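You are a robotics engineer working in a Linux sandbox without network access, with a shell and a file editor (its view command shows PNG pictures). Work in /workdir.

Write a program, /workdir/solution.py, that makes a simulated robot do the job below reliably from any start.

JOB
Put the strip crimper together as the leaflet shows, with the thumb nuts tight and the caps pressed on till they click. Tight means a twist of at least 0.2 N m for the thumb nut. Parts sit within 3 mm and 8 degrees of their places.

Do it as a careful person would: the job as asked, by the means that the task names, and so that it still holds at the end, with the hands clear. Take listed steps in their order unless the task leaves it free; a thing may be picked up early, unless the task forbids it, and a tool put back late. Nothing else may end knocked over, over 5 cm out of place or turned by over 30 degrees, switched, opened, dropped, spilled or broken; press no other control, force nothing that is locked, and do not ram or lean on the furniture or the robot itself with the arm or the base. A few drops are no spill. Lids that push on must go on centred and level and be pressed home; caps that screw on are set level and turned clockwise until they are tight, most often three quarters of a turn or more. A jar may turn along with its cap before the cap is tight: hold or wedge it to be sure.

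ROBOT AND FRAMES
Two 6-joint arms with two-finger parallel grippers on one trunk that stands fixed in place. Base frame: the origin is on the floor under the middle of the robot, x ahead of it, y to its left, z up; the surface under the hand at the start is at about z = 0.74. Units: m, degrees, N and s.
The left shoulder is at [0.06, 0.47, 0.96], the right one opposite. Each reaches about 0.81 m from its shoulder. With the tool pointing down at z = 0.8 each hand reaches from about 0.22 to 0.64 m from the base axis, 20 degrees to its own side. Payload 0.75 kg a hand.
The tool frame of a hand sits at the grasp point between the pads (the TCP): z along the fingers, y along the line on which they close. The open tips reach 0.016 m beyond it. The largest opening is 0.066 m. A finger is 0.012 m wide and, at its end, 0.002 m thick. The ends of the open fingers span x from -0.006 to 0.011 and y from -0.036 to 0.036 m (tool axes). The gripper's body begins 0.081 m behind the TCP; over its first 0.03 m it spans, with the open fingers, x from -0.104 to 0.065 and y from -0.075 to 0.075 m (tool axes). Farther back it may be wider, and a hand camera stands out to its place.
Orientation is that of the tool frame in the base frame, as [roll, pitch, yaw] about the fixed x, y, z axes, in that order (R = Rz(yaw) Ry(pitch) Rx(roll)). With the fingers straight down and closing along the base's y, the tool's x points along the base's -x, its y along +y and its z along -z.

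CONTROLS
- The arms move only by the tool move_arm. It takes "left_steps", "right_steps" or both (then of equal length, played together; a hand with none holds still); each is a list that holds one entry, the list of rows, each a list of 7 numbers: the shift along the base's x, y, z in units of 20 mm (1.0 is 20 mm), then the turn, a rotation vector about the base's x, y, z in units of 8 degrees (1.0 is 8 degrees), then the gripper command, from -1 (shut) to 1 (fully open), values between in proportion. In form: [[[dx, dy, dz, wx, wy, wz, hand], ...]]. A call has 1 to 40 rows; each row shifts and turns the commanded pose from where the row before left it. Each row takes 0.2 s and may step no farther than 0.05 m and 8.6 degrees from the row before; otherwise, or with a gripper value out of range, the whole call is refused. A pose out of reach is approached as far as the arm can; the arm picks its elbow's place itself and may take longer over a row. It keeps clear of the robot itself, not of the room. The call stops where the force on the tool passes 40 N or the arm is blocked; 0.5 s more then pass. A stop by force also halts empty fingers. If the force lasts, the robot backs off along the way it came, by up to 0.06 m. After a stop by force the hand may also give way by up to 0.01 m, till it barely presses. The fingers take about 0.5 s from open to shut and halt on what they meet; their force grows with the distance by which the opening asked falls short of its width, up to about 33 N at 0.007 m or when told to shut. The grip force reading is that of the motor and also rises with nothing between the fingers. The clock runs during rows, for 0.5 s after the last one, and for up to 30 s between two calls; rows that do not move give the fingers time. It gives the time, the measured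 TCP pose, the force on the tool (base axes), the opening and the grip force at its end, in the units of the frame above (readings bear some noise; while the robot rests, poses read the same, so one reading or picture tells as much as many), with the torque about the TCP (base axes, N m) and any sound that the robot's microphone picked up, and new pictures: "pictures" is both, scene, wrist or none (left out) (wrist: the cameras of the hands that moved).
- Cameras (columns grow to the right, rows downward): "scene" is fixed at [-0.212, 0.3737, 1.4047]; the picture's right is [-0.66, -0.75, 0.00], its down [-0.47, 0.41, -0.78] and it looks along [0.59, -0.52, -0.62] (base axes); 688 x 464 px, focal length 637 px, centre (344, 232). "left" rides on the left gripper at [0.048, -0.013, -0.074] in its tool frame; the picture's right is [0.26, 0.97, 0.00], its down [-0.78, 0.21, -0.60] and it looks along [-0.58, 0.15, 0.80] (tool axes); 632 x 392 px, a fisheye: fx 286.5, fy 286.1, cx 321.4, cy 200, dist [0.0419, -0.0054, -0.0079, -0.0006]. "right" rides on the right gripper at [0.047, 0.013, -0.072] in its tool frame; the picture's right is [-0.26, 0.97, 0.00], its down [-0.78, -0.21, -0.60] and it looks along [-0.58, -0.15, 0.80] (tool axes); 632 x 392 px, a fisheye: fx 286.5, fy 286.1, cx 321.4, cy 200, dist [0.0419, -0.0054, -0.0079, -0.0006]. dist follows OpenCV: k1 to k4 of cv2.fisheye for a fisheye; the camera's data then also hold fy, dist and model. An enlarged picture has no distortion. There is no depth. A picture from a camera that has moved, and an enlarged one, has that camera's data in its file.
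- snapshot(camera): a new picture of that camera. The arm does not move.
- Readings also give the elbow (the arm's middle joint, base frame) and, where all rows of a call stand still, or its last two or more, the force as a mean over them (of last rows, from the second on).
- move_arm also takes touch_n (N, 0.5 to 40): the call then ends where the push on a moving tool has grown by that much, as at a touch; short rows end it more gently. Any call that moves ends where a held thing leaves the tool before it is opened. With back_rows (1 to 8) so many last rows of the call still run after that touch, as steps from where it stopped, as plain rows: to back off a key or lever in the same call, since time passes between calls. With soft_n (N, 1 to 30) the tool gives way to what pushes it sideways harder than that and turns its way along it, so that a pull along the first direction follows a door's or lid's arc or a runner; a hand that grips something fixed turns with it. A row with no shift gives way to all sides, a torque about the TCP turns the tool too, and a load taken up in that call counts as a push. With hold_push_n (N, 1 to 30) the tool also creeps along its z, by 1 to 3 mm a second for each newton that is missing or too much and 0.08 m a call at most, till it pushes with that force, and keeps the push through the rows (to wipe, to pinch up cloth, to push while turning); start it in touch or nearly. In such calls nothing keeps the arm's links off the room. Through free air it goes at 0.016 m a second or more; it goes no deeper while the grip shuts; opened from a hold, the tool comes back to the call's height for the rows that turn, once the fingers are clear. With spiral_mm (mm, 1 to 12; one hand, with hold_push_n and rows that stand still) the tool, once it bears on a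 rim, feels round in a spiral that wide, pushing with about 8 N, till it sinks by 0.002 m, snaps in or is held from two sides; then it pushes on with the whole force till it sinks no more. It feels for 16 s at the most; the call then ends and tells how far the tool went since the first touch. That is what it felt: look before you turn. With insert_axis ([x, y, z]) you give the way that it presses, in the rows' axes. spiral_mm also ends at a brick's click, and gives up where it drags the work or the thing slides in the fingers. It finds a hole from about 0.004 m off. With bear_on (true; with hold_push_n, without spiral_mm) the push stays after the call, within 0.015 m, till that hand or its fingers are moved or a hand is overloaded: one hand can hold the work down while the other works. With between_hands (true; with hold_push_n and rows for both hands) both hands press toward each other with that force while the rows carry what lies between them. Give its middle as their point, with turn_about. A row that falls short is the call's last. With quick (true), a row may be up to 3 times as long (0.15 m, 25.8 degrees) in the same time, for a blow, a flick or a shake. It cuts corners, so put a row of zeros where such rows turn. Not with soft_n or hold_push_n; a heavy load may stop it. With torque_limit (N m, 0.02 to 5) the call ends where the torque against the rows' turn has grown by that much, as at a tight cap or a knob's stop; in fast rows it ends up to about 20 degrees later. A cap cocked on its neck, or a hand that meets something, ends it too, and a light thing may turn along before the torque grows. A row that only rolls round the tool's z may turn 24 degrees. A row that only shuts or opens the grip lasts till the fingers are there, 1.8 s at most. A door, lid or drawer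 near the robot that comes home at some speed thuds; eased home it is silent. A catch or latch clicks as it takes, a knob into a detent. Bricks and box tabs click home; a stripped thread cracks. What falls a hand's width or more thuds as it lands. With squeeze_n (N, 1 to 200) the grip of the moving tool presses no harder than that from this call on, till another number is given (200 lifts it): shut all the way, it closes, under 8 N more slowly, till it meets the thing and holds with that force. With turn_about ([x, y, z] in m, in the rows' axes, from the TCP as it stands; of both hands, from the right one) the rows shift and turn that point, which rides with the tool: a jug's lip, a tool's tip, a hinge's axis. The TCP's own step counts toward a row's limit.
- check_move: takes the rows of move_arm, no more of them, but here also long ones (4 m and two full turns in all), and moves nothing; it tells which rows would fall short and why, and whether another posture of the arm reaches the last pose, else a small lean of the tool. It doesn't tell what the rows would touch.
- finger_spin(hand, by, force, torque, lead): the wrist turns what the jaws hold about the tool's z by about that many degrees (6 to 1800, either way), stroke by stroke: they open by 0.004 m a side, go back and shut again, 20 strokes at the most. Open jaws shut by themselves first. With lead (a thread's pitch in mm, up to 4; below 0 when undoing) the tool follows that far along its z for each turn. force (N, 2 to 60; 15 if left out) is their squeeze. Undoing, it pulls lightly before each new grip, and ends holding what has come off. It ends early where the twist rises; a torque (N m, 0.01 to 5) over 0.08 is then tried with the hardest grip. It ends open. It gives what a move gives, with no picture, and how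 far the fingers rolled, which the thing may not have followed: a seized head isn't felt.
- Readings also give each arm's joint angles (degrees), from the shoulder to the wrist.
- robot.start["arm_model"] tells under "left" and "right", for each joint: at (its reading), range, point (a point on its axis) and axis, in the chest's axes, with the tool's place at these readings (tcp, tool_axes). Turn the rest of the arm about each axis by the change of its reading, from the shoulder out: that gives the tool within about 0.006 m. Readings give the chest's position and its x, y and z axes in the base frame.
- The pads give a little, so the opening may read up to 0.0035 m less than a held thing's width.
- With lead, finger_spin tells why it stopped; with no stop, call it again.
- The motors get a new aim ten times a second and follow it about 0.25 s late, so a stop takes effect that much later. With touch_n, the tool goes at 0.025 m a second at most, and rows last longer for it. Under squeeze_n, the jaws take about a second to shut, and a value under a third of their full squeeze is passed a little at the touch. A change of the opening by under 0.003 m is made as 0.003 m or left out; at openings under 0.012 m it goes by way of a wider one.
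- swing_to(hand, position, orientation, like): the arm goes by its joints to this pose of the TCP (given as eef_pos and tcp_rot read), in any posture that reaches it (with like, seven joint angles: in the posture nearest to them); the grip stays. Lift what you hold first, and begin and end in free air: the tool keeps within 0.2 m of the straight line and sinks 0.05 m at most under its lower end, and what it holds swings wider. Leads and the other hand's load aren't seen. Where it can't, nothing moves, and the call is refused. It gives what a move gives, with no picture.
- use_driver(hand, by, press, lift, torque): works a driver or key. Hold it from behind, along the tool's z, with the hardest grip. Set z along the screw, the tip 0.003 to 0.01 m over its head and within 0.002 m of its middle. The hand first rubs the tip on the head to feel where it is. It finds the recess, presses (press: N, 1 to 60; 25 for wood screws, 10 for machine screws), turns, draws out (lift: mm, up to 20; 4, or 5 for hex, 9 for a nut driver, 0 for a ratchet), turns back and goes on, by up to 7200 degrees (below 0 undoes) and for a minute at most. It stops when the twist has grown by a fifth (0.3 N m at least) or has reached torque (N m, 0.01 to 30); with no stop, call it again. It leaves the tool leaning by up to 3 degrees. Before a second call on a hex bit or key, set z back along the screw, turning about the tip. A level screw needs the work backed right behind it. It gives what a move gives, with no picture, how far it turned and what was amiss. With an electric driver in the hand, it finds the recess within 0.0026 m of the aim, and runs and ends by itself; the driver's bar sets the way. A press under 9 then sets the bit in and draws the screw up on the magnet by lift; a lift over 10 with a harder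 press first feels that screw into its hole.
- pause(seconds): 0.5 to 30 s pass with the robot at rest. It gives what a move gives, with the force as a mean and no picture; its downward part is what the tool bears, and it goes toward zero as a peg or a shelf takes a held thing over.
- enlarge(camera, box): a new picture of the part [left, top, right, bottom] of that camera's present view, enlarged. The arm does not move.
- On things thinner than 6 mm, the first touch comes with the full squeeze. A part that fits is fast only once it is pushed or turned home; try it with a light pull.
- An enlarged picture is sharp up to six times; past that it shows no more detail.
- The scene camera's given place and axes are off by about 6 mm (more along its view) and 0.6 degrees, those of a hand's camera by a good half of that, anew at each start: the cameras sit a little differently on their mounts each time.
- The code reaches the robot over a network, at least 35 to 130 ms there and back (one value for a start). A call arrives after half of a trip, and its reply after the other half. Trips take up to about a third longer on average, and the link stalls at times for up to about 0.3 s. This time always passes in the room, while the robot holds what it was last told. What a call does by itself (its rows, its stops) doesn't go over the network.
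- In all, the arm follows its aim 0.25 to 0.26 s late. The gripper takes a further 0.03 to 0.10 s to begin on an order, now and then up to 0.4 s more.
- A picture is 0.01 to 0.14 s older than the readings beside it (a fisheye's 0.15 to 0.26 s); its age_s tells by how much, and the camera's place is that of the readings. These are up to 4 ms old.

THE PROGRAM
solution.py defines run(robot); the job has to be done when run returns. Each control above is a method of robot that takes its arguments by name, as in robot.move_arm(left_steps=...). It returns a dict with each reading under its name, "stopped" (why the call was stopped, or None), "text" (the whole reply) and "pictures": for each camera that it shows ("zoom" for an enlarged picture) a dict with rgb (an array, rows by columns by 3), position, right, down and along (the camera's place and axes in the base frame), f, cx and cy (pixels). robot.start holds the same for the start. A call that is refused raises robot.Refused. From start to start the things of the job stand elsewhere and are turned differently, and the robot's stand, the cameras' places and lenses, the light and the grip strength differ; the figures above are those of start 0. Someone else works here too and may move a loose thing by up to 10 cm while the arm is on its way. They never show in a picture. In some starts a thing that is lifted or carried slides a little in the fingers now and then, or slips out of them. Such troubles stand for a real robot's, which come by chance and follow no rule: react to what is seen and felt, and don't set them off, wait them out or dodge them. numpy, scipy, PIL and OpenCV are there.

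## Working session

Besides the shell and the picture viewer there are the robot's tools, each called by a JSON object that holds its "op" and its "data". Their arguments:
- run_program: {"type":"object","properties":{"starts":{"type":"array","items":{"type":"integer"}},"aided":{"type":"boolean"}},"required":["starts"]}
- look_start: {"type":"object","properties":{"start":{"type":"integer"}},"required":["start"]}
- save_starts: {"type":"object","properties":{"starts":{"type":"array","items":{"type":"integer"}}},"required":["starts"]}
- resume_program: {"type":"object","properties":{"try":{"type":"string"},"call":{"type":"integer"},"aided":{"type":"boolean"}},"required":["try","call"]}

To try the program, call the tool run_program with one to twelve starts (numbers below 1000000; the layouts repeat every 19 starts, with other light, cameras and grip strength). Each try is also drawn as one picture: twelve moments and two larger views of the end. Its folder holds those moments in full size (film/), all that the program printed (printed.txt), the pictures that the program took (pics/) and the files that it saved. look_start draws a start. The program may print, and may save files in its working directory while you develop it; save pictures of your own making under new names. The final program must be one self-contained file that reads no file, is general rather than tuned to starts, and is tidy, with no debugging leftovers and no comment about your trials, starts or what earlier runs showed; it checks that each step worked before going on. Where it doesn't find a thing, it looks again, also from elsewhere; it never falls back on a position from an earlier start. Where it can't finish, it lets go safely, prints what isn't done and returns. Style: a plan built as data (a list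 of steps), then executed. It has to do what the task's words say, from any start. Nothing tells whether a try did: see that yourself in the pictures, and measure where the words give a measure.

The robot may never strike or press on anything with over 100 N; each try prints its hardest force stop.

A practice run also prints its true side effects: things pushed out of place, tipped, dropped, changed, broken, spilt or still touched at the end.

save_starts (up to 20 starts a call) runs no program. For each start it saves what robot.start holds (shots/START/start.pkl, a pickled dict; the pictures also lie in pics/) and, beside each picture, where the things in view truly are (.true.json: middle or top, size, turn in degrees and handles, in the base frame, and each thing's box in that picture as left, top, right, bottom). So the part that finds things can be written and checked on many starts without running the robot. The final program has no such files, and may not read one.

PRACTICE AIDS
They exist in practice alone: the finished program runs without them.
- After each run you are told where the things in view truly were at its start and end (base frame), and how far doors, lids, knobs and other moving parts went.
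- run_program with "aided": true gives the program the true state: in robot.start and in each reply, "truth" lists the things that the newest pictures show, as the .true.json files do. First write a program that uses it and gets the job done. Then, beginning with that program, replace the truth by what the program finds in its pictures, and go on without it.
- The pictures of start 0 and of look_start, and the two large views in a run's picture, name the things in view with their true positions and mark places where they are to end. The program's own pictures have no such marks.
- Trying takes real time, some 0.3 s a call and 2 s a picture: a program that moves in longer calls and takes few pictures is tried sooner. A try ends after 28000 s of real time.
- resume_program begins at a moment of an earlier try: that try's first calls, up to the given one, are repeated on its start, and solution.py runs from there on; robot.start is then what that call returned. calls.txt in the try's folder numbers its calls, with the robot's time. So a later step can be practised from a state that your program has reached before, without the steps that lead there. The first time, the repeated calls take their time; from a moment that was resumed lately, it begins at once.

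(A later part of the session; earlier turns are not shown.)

```bash
cd /workdir && cat src/7_job.py
```

```text
# ------------------------------------------------------------------------------------------------- the plan

# A step sets a part on a post.  `gates` are the heights above the base at which its foot meets something that it
# has to slide over, `seat` is where its foot ends, and `finish` names what makes it fast.
Step = namedtuple('Step', 'kind post gates seat finish', defaults=('slide_home',))
PLAN = [
    Step(SLEEVE, STUD_A, (.053,), 0),
    Step(SLEEVE, STUD_C, (.053,), 0),
    Step(BUSH, STUD_B, (.053,), 0),
    Step(COLLAR, STUD_B, (.034,), 0),
    Step(COLLAR, SHAFT, (.073,), 0),
    Step(PLAIN, STUD_B, (.034,), .009),
    Step(DRIVING, SHAFT, (.073, .033), .009),
    Step(GUIDE, PIN_A, (.039,), 0),
    Step(GUIDE, PIN_B, (.039,), 0),
    Step(GREEN_CAP, PIN_A, (.039,), .0305, 'press'),
    Step(GREEN_CAP, PIN_B, (.039,), .0305, 'press'),
    Step(BRIDGE, STUD_B._replace(name='studs', x=0), (.056, .053, .044), .034),
    Step(NUT, STUD_B, (.053,), .041, 'screw'),
    Step(NUT, STUD_A, (.053,), .041, 'screw'),
    Step(NUT, STUD_C, (.053,), .041, 'screw'),
    Step(KNOB, SHAFT, (.061, .056), .044),
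    Step(RED_CAP, SHAFT, (.073,), .0645, 'press'),
]

# How each kind is taken: the fingertips' height above its foot, its width between them, and the headings of the
# hand in its frame, as (first, step).
Hold = namedtuple('Hold', 'height width headings', defaults=((0, 5 * DEG),))
HOLDS = {
    SLEEVE: Hold(.013, .016), BUSH: Hold(.013, .012), GUIDE: Hold(.012, .022), COLLAR: Hold(.0025, .026),
    GREEN_CAP: Hold(.0035, .016), RED_CAP: Hold(.003, .022), NUT: Hold(.006, .026),
    PLAIN: Hold(.008, .046, (0, 20 * DEG)), DRIVING: Hold(.008, .046, (0, 20 * DEG)),
    KNOB: Hold(.007, .05, (30 * DEG, 60 * DEG)), BRIDGE: Hold(.0012, .04, (0, 180 * DEG)),
}
ROOM = .011         # by so much the fingers open wider than a part
TABLE = .74
CLEAR = TABLE + .115    # what passes at this height clears everything on the table
REACH = .563        # so far from its shoulder a hand gets with ease at the table from straight above
THREAD = .046       # a nut slides down to this height by itself
STROKE = 158 * DEG  # the wrist rolls so far either way
TIGHT = .33         # the twist aimed at, in N m
TIGHT_ENOUGH = .28, .26, .24    # what will do if the fingers slip before that once, twice or more often


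def hand_points(width):
    """Points on the outside of a hand that is open round something, and on its fingers as they hold that."""
    opening = min(width + ROOM, WIDEST)
    faces = (HALF_WIDTH, INNER_FACE, width), (HALF_WIDTH, INNER_FACE, opening), (OUTER_HALF_WIDTH, OUTER_FACE, opening)
    points = [(x * (half[0] + half[1] * d), y * (apart / 2 + face[0] + face[1] * d), -d) for half, face, apart in faces
              for d in (0, .004, .008, .013, .02, .03, .045, .06) for x in (-1, 0, 1) for y in (-1, 1)]
    points += [(x, y * (opening / 2 + out), -.05) for x in (-.024, -.008, .008, .024) for y in (-1, 1)
               for out in (.008, .022, .036, .05)]
    points += product((.032, .058), (-.024, 0, .024), (-.075,))
    points += product(np.linspace(-.107, .062, 9), np.linspace(-.075, .075, 7), (-.097,))
    return np.array(points)


def grasp(kind, yaw, lean=0.):
    """The pose of a hand that holds a part, in the part's frame."""
    height = max(HOLDS[kind].height, .002 * (lean > 0) + .006 * np.sin(lean))
    return pose(downward(yaw, lean), EZ * height - radial(yaw) * TIPS[0, 3] * (kind is NUT))


def grasps(part, lean=0.):
    """The poses in the room at which a hand may hold a part."""
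    first, step = HOLDS[part.kind].headings
    level = upright(part.T[:3, 3], heading(part.T))
    return [level @ grasp(part.kind, first + yaw, lean) for yaw in np.arange(0, 2 * np.pi - 1e-3, step)]


def lean_for(reach):
    """How far a hand has to lean to get at a place so far from its shoulder."""
    return np.arcsin(min((reach - REACH) / .18 + .05, .7)) if reach > REACH else 0.


def extent(kind):
    """The radius of a ball round a part's middle that shows it with some margin."""
    return .11 if kind is BRIDGE else 1.5 * max(kind.radius, kind.height / 2) + .005


def scatter(T, axes, distance):
    """Poses that lie round another along two axes."""
    return [shift((a * axes[0] + b * axes[1]) * distance) @ T for a, b in product((-1, 0, 1), repeat=2) if a or b]


def posts_of(kind, T):
    """Upright cylinders (x, y, radius, bottom, top) that stand in for a part."""
    if kind is BRIDGE:
        return [(*apply(T, EX * x)[:2], .021, T[2, 3], T[2, 3] + kind.height) for x in np.linspace(-.076, .076, 11)]
    return [(*T[:2, 3], np.max(r), T[2, 3] + z0, T[2, 3] + z1 + kind.dome) for r, z0, z1 in kind.solids]


class Job:
    def __init__(self, robot):
        self.robot = robot
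        self.right, self.left = self.arms = Arm(robot, 'right'), Arm(robot, 'left')
        self.base = None        # its pose
        self.trays = []         # their poses
        self.loose = []         # the parts that lie about
        self.fitted = []        # the parts on the base, with their poses in its frame
        self.held = None        # the part in a hand, with its pose in that hand
        self.fast = False       # whether the present step's part has clicked or is tight
        self.blocked = []       # poses of a hand at which something was in its way
        self.missed = {}        # where a part of each kind was last missed
        self.busy = self.right  # the arm that is over the table; the other one is parked

    # ---- getting to know the arms and the table

    def park(self, arm):
        arm.rise(CLEAR)
        arm.travel(pose(downward(0), [.3, arm.shoulder[1] * .9, TABLE + .21]))

    def use(self, arm):
        if arm is not self.busy:
            self.park(self.busy)
            self.busy = arm
        return arm

    def go_over(self, arm, hand):
        """Takes a hand, and what it holds, over everything else to a pose or to where it is above that."""
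        clear = CLEAR + (max(self.held.T[2, 3], 0) if self.held else 0)
        self.use(arm).rise(clear)
        arm.travel(arm.over(hand, clear))

    def survey(self, x, y, yaw=0.):
        arm = self.right if y < -.03 else self.left
        arm.grip = WIDEST
        self.go_over(arm, arm.view(np.array([x, y, TABLE]), .35, yaw))
        return arm.look()

    def prepare(self):
        mounts = []
        for arm in self.arms:
            arm.anchor()
            arm.grip = .04
            self.park(arm)
            for lean in 0, -20 * DEG, 20 * DEG:
                arm.glide(pose(downward(0, lean), arm.hand()[:3, 3]))
                look = arm.look(arm.hand()[:3, 3], .045)
                mount = fit_mount(look)
                if mount.match > .8:
                    break
            else:
                raise Trouble(f'the {arm.side} camera does not show its fingers')
            mounts.append(mount)
            arm.mount = inv(mount.T)
            arm.gains = white_balance(look)
        self.busy = self.left
        looks = [self.survey(x, y) for x, y in zip(cycle((.37, .46)), np.arange(.37, -.74, -.1))]
        share, slab = max((blue_slab(look, TABLE) for look in looks), key=lambda slab: slab[0])
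        if share < .3:
            raise Trouble('the base is not to be seen')
        middle, sightings = slab[:3, 3], []
        for arm, distance, yaw, lean in [(self.right, .35, 0, -20), (self.right, .28, -70, -10),
                                         (self.right, .26, 0, 10), (self.right, .24, 70, 0), (self.right, .22, 20, -10),
                                         (self.left, .42, 0, 10), (self.left, .44, -25, 20)]:
            try:
                self.go_over(arm, arm.view(middle, distance, arm.bearing(middle) + yaw * DEG, lean * DEG))
            except Trouble:
                continue
            look = arm.look()
            if any(seen.arm is arm for seen, _ in sightings):
                fit = fit_edges(look.picture, inv(arm.camera()) @ self.base, base_model, arm.covers(arm.opening),
                                [DEG] * 3 + [.006] * 3, .01)
            else:
                fit = fit_base_afresh(look, TABLE)
            log('base', arm.side, round(fit.match, 2), level=2)  #D
            if fit.match > .62:
                sightings.append((look, fit))
                self.base = calibrate(self.arms, mounts, sightings, TABLE)
                middle = self.base[:3, 3]
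        if not all(any(look.arm is arm for look, _ in sightings) for arm in self.arms):
            raise Trouble('the base could not be measured')
        log('calibrated', len(sightings), self.base[:3, 3].round(4), round(heading(self.base) / DEG, 1), *[(a.offsets / DEG).round(1) for a in self.arms])  #D
        self.loose = distinct([part for look in looks for part in self.loose_in(look)])
        self.trays = find_trays(looks, TABLE)
        log('trays', *[(T[:2, 3].round(3), round(heading(T) / DEG, 1)) for T in self.trays], 'gains', *[a.gains.round(2) for a in self.arms])  #D
        log('stock', len(self.loose), *[f'{p.kind.name[:8]} {p.T[0, 3]:.2f},{p.T[1, 3]:.2f} {p.match:.2f};' for p in self.loose])  #D

    def loose_in(self, look):
        return [part for part in spot(look, TABLE) if (abs(apply(inv(self.base), part.middle)[:2]) > BASE_HALF).any()]

    def note(self, look):
        """Puts right what is known of the loose parts; gives those that the look shows."""
        self.trays = [refit_tray(look, tray) for tray in self.trays]
        seen, known = self.loose_in(look), []
        camera, covered = inv(look.arm.camera(look.q)), look.arm.covers(look.opening)
        for part in self.loose:
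            X = apply(camera @ part.T, circle(part.kind.radius, part.kind.height, 8)[:, 0])
            if (look.picture.shows(look.picture.pixel(X), 10) & ~covered(X)).all():
                part.match *= .6
            if part.match > .25 and not any(new.kind is part.kind and norm(new.middle - part.middle) < .012
                                            for new in seen):
                known.append(part)
        self.loose = distinct(seen + known)
        return [part for part in seen if part in self.loose]

    # ---- keeping clear

    def obstacles(self, but=None):
        """Upright cylinders (x, y, radius, bottom, top) for what stands on the table."""
        top = self.base[2, 3]
        found = [(*apply(self.base, [x, y, 0])[:2], .014, TABLE, top)
                 for x in np.linspace(-.088, .088, 10) for y in np.linspace(-.048, .048, 6)]
        found += [(*apply(self.base, [post.x, post.y, 0])[:2], post.radius, top, top + post.height) for post in POSTS]
        for part in self.fitted:
            found += posts_of(part.kind, self.base @ part.T)
        for part in (part for kind in LOOKS for part in self.stock(kind) if part is not but):
            found += posts_of(part.kind, part.T)
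        return np.array(found)

    @contextmanager
    def trying(self, hand):
        """Remembers the pose of a hand if something goes wrong there, so that another is tried next."""
        try:
            yield
        except (Trouble, self.robot.Refused):
            self.blocked.append(hand)
            raise

    def crowding(self, hand, width, obstacles):
        """How near a hand that comes down to this pose gets to things, to the leaflet behind them or to the robot."""
        X = apply(hand, hand_points(width))
        near = obstacles[norm(obstacles[:, :2] - hand[:2, 3]) < .2]
        gaps = np.maximum(norm(X[:, None, :2] - near[:, :2]) - near[:, 2], X[:, 2:] - near[:, 4] + MM).min(0)
        rims = [np.maximum(abs(beyond_rim(tray, X)) - TRAY_WALL / 2, 2 * (X[:, 2] - tray[2, 3])).min()
                for tray in self.trays]
        behind = (X[:, 0] - .4 * (X[:, 2] - TABLE)).max() - obstacles[:, 0].max() - .03
        before = .23 + .03 * abs(hand[0, 1]) - apply(hand, -EZ * .1)[0]
        tried = sum(norm((hand - other)[:3, 3]) < .015 and abs(hand[:3, 1] @ other[:3, 1]) > .96
                    for other in self.blocked)
        return (3 * (np.clip(1 - gaps / .008, 0, 3) ** 2).sum() + 12 * (np.clip(1 - np.array(rims) / .006, 0, 2) ** 2).sum()
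                + max(behind, 0) / .01 + max(before, 0) / .001 + 4 * tried)

    def easiest(self, arm, hands, cost):
        """Of some poses of a hand, the one within reach that costs least."""
        best, least = None, np.inf
        for rank, hand in sorted(((cost(hand), hand) for hand in hands), key=lambda pair: pair[0]):
            q = arm.solve(hand) if rank < least else None
            if q is not None and rank + .3 * q[5] ** 2 + .3 * abs(q[5] - arm.q[5]) < least:
                best, least = hand, rank + .3 * q[5] ** 2 + .3 * abs(q[5] - arm.q[5])
        return best

    # ---- finding a part

    def arm_for(self, part):
        right, left = (arm.reach(part.middle) for arm in self.arms)
        return self.right if right < max(left, .62) else self.left

    def stock(self, kind):
        """The surest sightings of a kind, as many as are still to be fitted."""
        wanted = sum(step.kind is kind for step in PLAN) - sum(part.kind is kind for part in self.fitted)
        return sorted((part for part in self.loose if part.kind is kind), key=lambda part: -part.match)[:wanted]

    def choose(self, kind):
        """The loose part of a kind that is nearest to the right hand."""
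        return min((part for part in self.stock(kind) if part.match > .5),
                   key=lambda part: self.right.reach(part.middle) + .3 * (part.match < .6), default=None)

    def search(self, kind):
        """Goes over the table again, seeing it from other sides, till a part of a kind shows."""
        for x, yaw in (.42, 0), (.32, -50), (.5, 40):
            for y in sorted(np.arange(.45, -.8, -.13), key=lambda y: abs(y - self.missed.get(kind, EX)[1])):
                try:
                    self.note(self.survey(x, y, yaw * DEG * np.sign(y + .03)))
                except Trouble:
                    continue
                if self.choose(kind):
                    return self.choose(kind)
        raise Trouble(f'no {kind.name} is to be seen')

    def find(self, kind):
        """A part of a kind, with a fresh look at it by the hand that is to take it."""
        for _ in range(6):
            part = self.choose(kind) or self.search(kind)
            arm = self.arm_for(part)
            arm.grip = WIDEST
            for distance, lean in (.28 if kind is BRIDGE else .2, -12 * DEG), (.3, 5 * DEG):
                self.go_over(arm, arm.view(part.middle, distance, lean=lean))
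                look = arm.look()
                for seen in self.note(look):
                    if seen.kind is kind and norm(seen.middle - part.middle) < .025:
                        return seen
                log('gone', kind.name, part.middle.round(3))  #D
            part.match, self.missed[kind] = min(part.match, .5), part.middle
        raise Trouble(f'no {kind.name} stays in sight')

    # ---- taking a part

    def choose_grasp(self, part, lean=0.):
< truncated lines 291-478 >
...right
        height = max([.03] + [part.T[2, 3] + part.kind.height + .004 for part in self.fitted
                              if part.kind in (DRIVING, KNOB)])
        for _ in range(3):
            far = max(apply(self.base, [[post.x, post.y, 0] for post in POSTS]), key=arm.reach)
            log('far', round(arm.reach(far), 3))  #D
            if arm.reach(far) < REACH + .009:
                return
            way = -radial(arm.bearing(far)) * (arm.reach(far) - REACH - .002)
            shaft, obstacles = apply(self.base, [SHAFT.x, SHAFT.y, height]), self.obstacles()
            hands = [pose(downward(yaw, lean_for(arm.reach(shaft))), shaft) for yaw in np.arange(0, 360, 10) * DEG]
            hand = self.easiest(arm, hands, lambda hand: self.crowding(hand, 2 * SHAFT.radius, obstacles)
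                                + 5 * abs(hand[:3, 0] @ unit(way)))
            if hand is None:
                break
            arm.grip = WIDEST
            self.go_over(arm, hand)
            self.measure_base()
            hand[:3, 3] = apply(self.base, [SHAFT.x, SHAFT.y, height])
            arm.grip = 2 * SHAFT.radius + ROOM
            arm.place(shift(EZ * (SHAFT.height + .004 - height)) @ hand, (0, 0, 0), 1.2 * MM)
            arm.glide(hand, .006, free=False)
            arm.rest(4, grip=0)
            if abs(arm.opening - 2 * SHAFT.radius) < .004:
                arm.haul(way)
            self.base = shift((arm.hand() - hand)[:3, 3] * [1, 1, 0]) @ self.base
            arm.rest()
            arm.rest(3, grip=2 * SHAFT.radius + ROOM)
            arm.rise(CLEAR)
            arm.grip = WIDEST
            self.find_base()
        raise Trouble('the base stays out of reach')

    def turns_for(self, step):
        """The headings, in the base's frame, at which a part may be set on."""
        if step.kind is BRIDGE:
            return [0.]
        mate = {DRIVING: PLAIN, KNOB: DRIVING}.get(step.kind)
        if mate is None:
            return np.arange(0, 360, 10) * DEG
        phase = next(heading(part.T) for part in self.fitted if part.kind is mate)
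        return phase + np.arange(0, 360, 60) * DEG if mate is DRIVING else -phase + np.arange(10, 360, 20) * DEG

    def hand_at(self, step, height, yaw):
        """The pose of the hand at which its part is on the step's post, with its foot at a height."""
        return self.base @ upright([step.post.x, step.post.y, height], yaw) @ inv(self.held.T)

    def foot(self, step):
        """Where the foot of the held part is, from the foot of its post."""
        return (inv(self.base) @ self.right.hand() @ self.held.T)[:3, 3] - [step.post.x, step.post.y, 0]

    def bring_over(self, step):
        """Takes the held part to just above its post; gives its heading in the base's frame."""
        arm, obstacles = self.right, self.obstacles()

        def cost(hand):
            camera = apply(inv(self.base) @ hand, arm.mount[:3, 3])
            return self.crowding(hand, HOLDS[step.kind].width, obstacles) + norm(camera[:2] / BASE_HALF) ** 2

        hand = self.easiest(arm, [self.hand_at(step, step.seat, yaw) for yaw in self.turns_for(step)], cost)
        if hand is None:
            raise Trouble(f'the {step.post.name} is out of reach')
        yaw = heading(inv(self.base) @ hand @ self.held.T)
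        self.go_over(arm, hand)
        self.measure_held()
        self.measure_base()
        arm.glide(self.hand_at(step, (SHAFT if step.kind is BRIDGE else step.post).height + .005, yaw))
        return yaw

    def pass_gate(self, step, gate, yaw):
        """Gets the held part's foot over the end of a post: aims, dips, and tries again if it stands on top.

        A part with teeth or flats is rocked about its axis, and turned a little at later tries.
        Gives the heading that worked.
        """
        arm, keyed = self.right, step.kind in (DRIVING, KNOB)

        def on_top():
            return self.foot(step)[2] > gate - 3 * MM and norm(self.foot(step)[:2]) < 1.8 * MM

        for yaw in yaw + np.radians([0, 0, 0, 4, -4, 0, 9, -9, 18, -18, 30]) * keyed:
            self.measure_held()
            self.measure_base()
            focus = self.held.T[:3, 3]
            arm.place(self.hand_at(step, gate + 1.5 * MM, yaw), focus, .5 * MM)
            before = self.foot(step)  #D
            arm.nudge(self.hand_at(step, gate - 2.5 * MM, yaw), focus, rows=2, free=False)
            dipped = self.foot(step)  #D
            for force in 2.5, 5:
                if on_top():
                    arm.push(self.hand_at(step, min(self.foot(step)[2], gate), yaw), force, 2)
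            pushed = self.foot(step)  #D
            for angle in arm.q[5] + np.radians([3, -3, 0]):
                if keyed and on_top():
                    arm.roll(angle, 2 * DEG)
            log('gate', gate, 'from', ((before - EZ * gate) / MM).round(1), 'dip', ((dipped - EZ * gate) / MM).round(1), 'push', ((pushed - EZ * gate) / MM).round(1), 'to', ((self.foot(step) - EZ * gate) / MM).round(1), arm.force)  #D
            if self.foot(step)[2] < gate - 2.8 * MM:
                return yaw
            arm.glide(self.hand_at(step, gate + .004, yaw))
        raise Trouble(f'the {step.kind.name} does not go on the {step.post.name}')

    def slide_home(self, step, yaw):
        self.right.glide(self.hand_at(step, step.seat - MM, yaw), .005, free=False)
        for force in 3, 6:
            if self.foot(step)[2] > step.seat + 1.5 * MM:
                self.right.push(self.hand_at(step, self.foot(step)[2], yaw), force)
        log('seat', ((self.foot(step) - EZ * step.seat) / MM).round(2), self.right.force)  #D
        if self.foot(step)[2] > step.seat + .0025:
            self.measure_held()
            if self.foot(step)[2] > step.seat + .0025:
                raise Trouble(f'the {step.kind.name} sticks on the {step.post.name}')
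        self.let_go()

    def press(self, step, yaw):
        """Presses a cap on, harder and harder, till it clicks."""
        arm = self.right
        for force in 5, 8, 11, 14, 18, 22, 26:
            arm.push(self.hand_at(step, max(self.foot(step)[2], step.seat), yaw), force)
            log('press', force, (self.foot(step) / MM).round(2), arm.force, arm.heard)  #D
            if self.is_fast(step):
                return self.let_go()
        raise Trouble(f'the {step.kind.name} does not click')

    def screw(self, step, yaw):
        """Sets a nut on its thread and runs it down stroke by stroke, then tightens it."""
        arm, stiff, twists = self.right, False, []
        if self.foot(step)[2] > THREAD - MM:
            arm.glide(self.hand_at(step, THREAD, yaw), .005, free=False)
            arm.push(self.hand_at(step, self.foot(step)[2], yaw), 3)
            self.measure_held()
        for _ in range(16):
            nut = arm.hand() @ self.held.T
            if stiff:
                twists.append(self.tighten())
                self.fast = max(twists) > TIGHT_ENOUGH[min(len(twists), 3) - 1]
                stiff = twists[-1] > .12
            else:
                stiff = self.stroke(slowly=self.foot(step)[2] < step.seat + .002)
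            log('stroke', stiff, (self.foot(step) / MM).round(1), arm.force, np.round(twists, 2), arm.heard)  #D
            strayed = stiff or norm((arm.hand() @ self.held.T - nut)[:2, 3]) > 2.5 * MM
            self.let_go(ROOM if strayed or self.fast else .008)
            if self.fast:
                return
            if strayed:     # fingers that slip on the nut creep off its middle, and would catch on it going back
                arm.glide(shift(EZ * .012) @ self.round_nut(nut))
            arm.roll(-STROKE)
            self.grip_nut(upright(nut[:3, 3], heading(nut)))
        raise Trouble(f'the {step.kind.name} does not get tight')

    def stroke(self, slowly):
        """Turns the nut clockwise as far as the wrist goes; tells whether it has begun to bear."""
        arm = self.right
        for angle in np.arange(STROKE, arm.q[5], -16 * DEG)[::-1] if slowly else [STROKE]:
            before = arm.hand()[:2, 3]
            try:
                arm.roll(angle, (9 if slowly else 23) * DEG, torque_limit=.15)
            except Trouble:
                if 'torque' not in (arm.reply['stopped'] or ''):
                    raise
                arm.anchor()
                return True
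            log('roll', round((arm.q[5] - angle) / DEG, 1), arm.twist, round(norm(arm.hand()[:2, 3] - before) / MM, 1), level=2)  #D
            if arm.twist > .2 or slowly and norm(arm.hand()[:2, 3] - before) > 1.7 * MM:
                return True
        return False

    def round_nut(self, T):
        """The pose at which the right hand, turned as it is, has a nut on the axis of its wrist."""
        return shift(T[:3, 3]) @ grasp(NUT, heading(self.right.hand()) + np.pi)

    def grip_nut(self, T):
        fit = fit_part(self.right.look(apply(T, EZ * NUT.height / 2), extent(NUT)), NUT, T,
                       [2 * DEG, 2 * DEG, 5 * DEG, .002, .002, .002], .002, scatter(T, (EX, EY), .002), NUT.period / 2)
        if fit.match < .6:
            raise Trouble(f'the {NUT.name} is not where it was')
        self.shut_on(Part(NUT, fit.T), self.round_nut(fit.T))

    def tighten(self):
        """Turns the nut degree by degree till it is tight or the fingers have slipped; gives the twist that it took."""
        arm, start, twists = self.right, self.right.q[5], [0, 0]
        for k in range(15):
            arm.roll(start + (2 + 1.2 * k) * DEG)
            twists.append(arm.twist)
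            if np.mean(twists[-3:]) > TIGHT:
                break
        log('twists', twists[2:])  #D
        return np.convolve(twists, [1 / 3] * 3).max()

    # ---- checking a step, and going on after trouble

    def is_fast(self, step):
        clicked = 'snap' in self.right.heard or 'click' in self.right.heard
        return {'slide_home': True, 'press': clicked, 'screw': self.fast}[step.finish]

    def on_post(self, step, yaw):
        """The step's part as it is seen on its post, at whatever height, or None."""
        kind = step.kind
        T = self.base @ upright([step.post.x, step.post.y, step.seat], yaw)
        for lifts in [0], np.arange(.002, step.gates[0] - step.seat + .004, .004):
            look = self.right.look(apply(T, EZ * (kind.height + lifts[-1]) / 2), extent(kind) + lifts[-1] / 2)
            first, *others = (shift(EZ * lift) @ T for lift in lifts)
            fit = fit_part(look, kind, first, [DEG, DEG, 5 * DEG, .001, .001, .002], .002,
                           others + scatter(first, (EX, EY), .0015), kind.period / 2 * (kind is not BRIDGE))
            log('check', round(fit.match, 2), (untwist(inv(T) @ fit.T) / ([DEG] * 3 + [MM] * 3)).round(1))  #D
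            if fit.match > .6 and norm((fit.T - T)[:2, 3]) < .004:
                return Part(kind, fit.T)
        return None

    def accept(self, step, part):
        """Takes note of a part if it is fast and in its place."""
        T = inv(self.base) @ part.T
        if self.is_fast(step) and T[2, 3] < step.seat + .0025 and T[2, 2] > np.cos(5 * DEG):
            self.fitted.append(Part(step.kind, T))
            return True
        return False

    def finish(self, step, yaw):
        getattr(self, step.finish)(step, yaw)
        self.right.rise(self.base[2, 3] + SHAFT.height + .012)
        self.right.rest(2, grip=WIDEST)
        part = self.on_post(step, yaw)
        if not (part and self.accept(step, part)):
            raise Trouble(f'the {step.kind.name} is not in its place')

    def attempt(self, step):
        if self.held is None:
            self.draw_near()
            self.fetch(step.kind)
        yaw = self.bring_over(step)
        checkpoint(self, 'hover')  #D
        with self.trying(self.hand_at(step, step.seat, yaw)):
            for gate in step.gates:
                yaw = self.pass_gate(step, gate, yaw)
            self.finish(step, yaw)

    def free_hand(self, step):
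        """Gets the hand clear and empty after some trouble; what is on its post stays there."""
        arm = self.busy
        arm.anchor()
        if self.held and not self.holds():
            self.loose.append(Part(self.held.kind, upright([*arm.hand()[:2, 3], TABLE + SURFACES]), .55))
            self.held = None
        if self.held and arm is self.right:
            foot = self.foot(step)
            if norm(foot[:2]) < .005 and foot[2] < step.gates[0] - .003:
                self.let_go()
        arm.rise(CLEAR)
        arm.anchor()
        arm.grip = 0 if self.held else WIDEST
        if arm is self.right:
            self.find_base()
        if self.held:
            self.set_down(self.free_spot(Part(self.held.kind, arm.hand() @ self.held.T)))

    def go_on(self, step):
        """Goes on with a step that went wrong, from wherever its part has got to."""
        arm, point = self.right, apply(self.base, [step.post.x, step.post.y, step.seat])
        if self.busy is arm:
            arm.grip = WIDEST
            self.go_over(arm, arm.view(point, .2, lean=-12 * DEG))
            self.measure_base()
            part = self.on_post(step, 0)
            if part and self.accept(step, part):
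                return None
            if part:
                hand = self.choose_grasp(part)
                with self.trying(hand):
                    self.take(part, hand)
                if step.finish != 'slide_home' and self.foot(step)[2] < step.gates[0] - .003:
                    return self.finish(step, heading(inv(self.base) @ part.T))
        return self.attempt(step)

    def carry_out(self, step):
        self.fast, self.right.heard, failed = False, '', None
        for _ in range(8):
            try:
                if failed is None:
                    return self.attempt(step)
                self.free_hand(step)
                return self.go_on(step)
            except (Trouble, self.robot.Refused) as trouble:
                log('TROUBLE', trouble)  #D
                failed = trouble
        raise Trouble(failed)

    def leave(self, step):
        """Sets down what is still held and takes the hands clear."""
        for _ in range(4):
            try:
                if self.held:
                    self.free_hand(step)
            except (Trouble, self.robot.Refused) as trouble:
                print(f'While setting a part down: {trouble}.')
        try:
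            self.busy.anchor()
            self.park(self.busy)
        except (Trouble, self.robot.Refused) as trouble:
            print(f'The hand could not be taken clear: {trouble}.')


def run(robot):
    job, steps = Job(robot), list(PLAN)
    try:
        job.prepare()
        while steps:
            checkpoint(job, len(PLAN) - len(steps))  #D
            job.carry_out(steps[0])
            steps.pop(0)
        print('The strip crimper is assembled.')
    except (Trouble, robot.Refused) as trouble:
        print(f'Stopped: {trouble}. Not done: {", ".join(step.kind.name for step in steps)}.')
    job.leave(steps[0] if steps else None)
```

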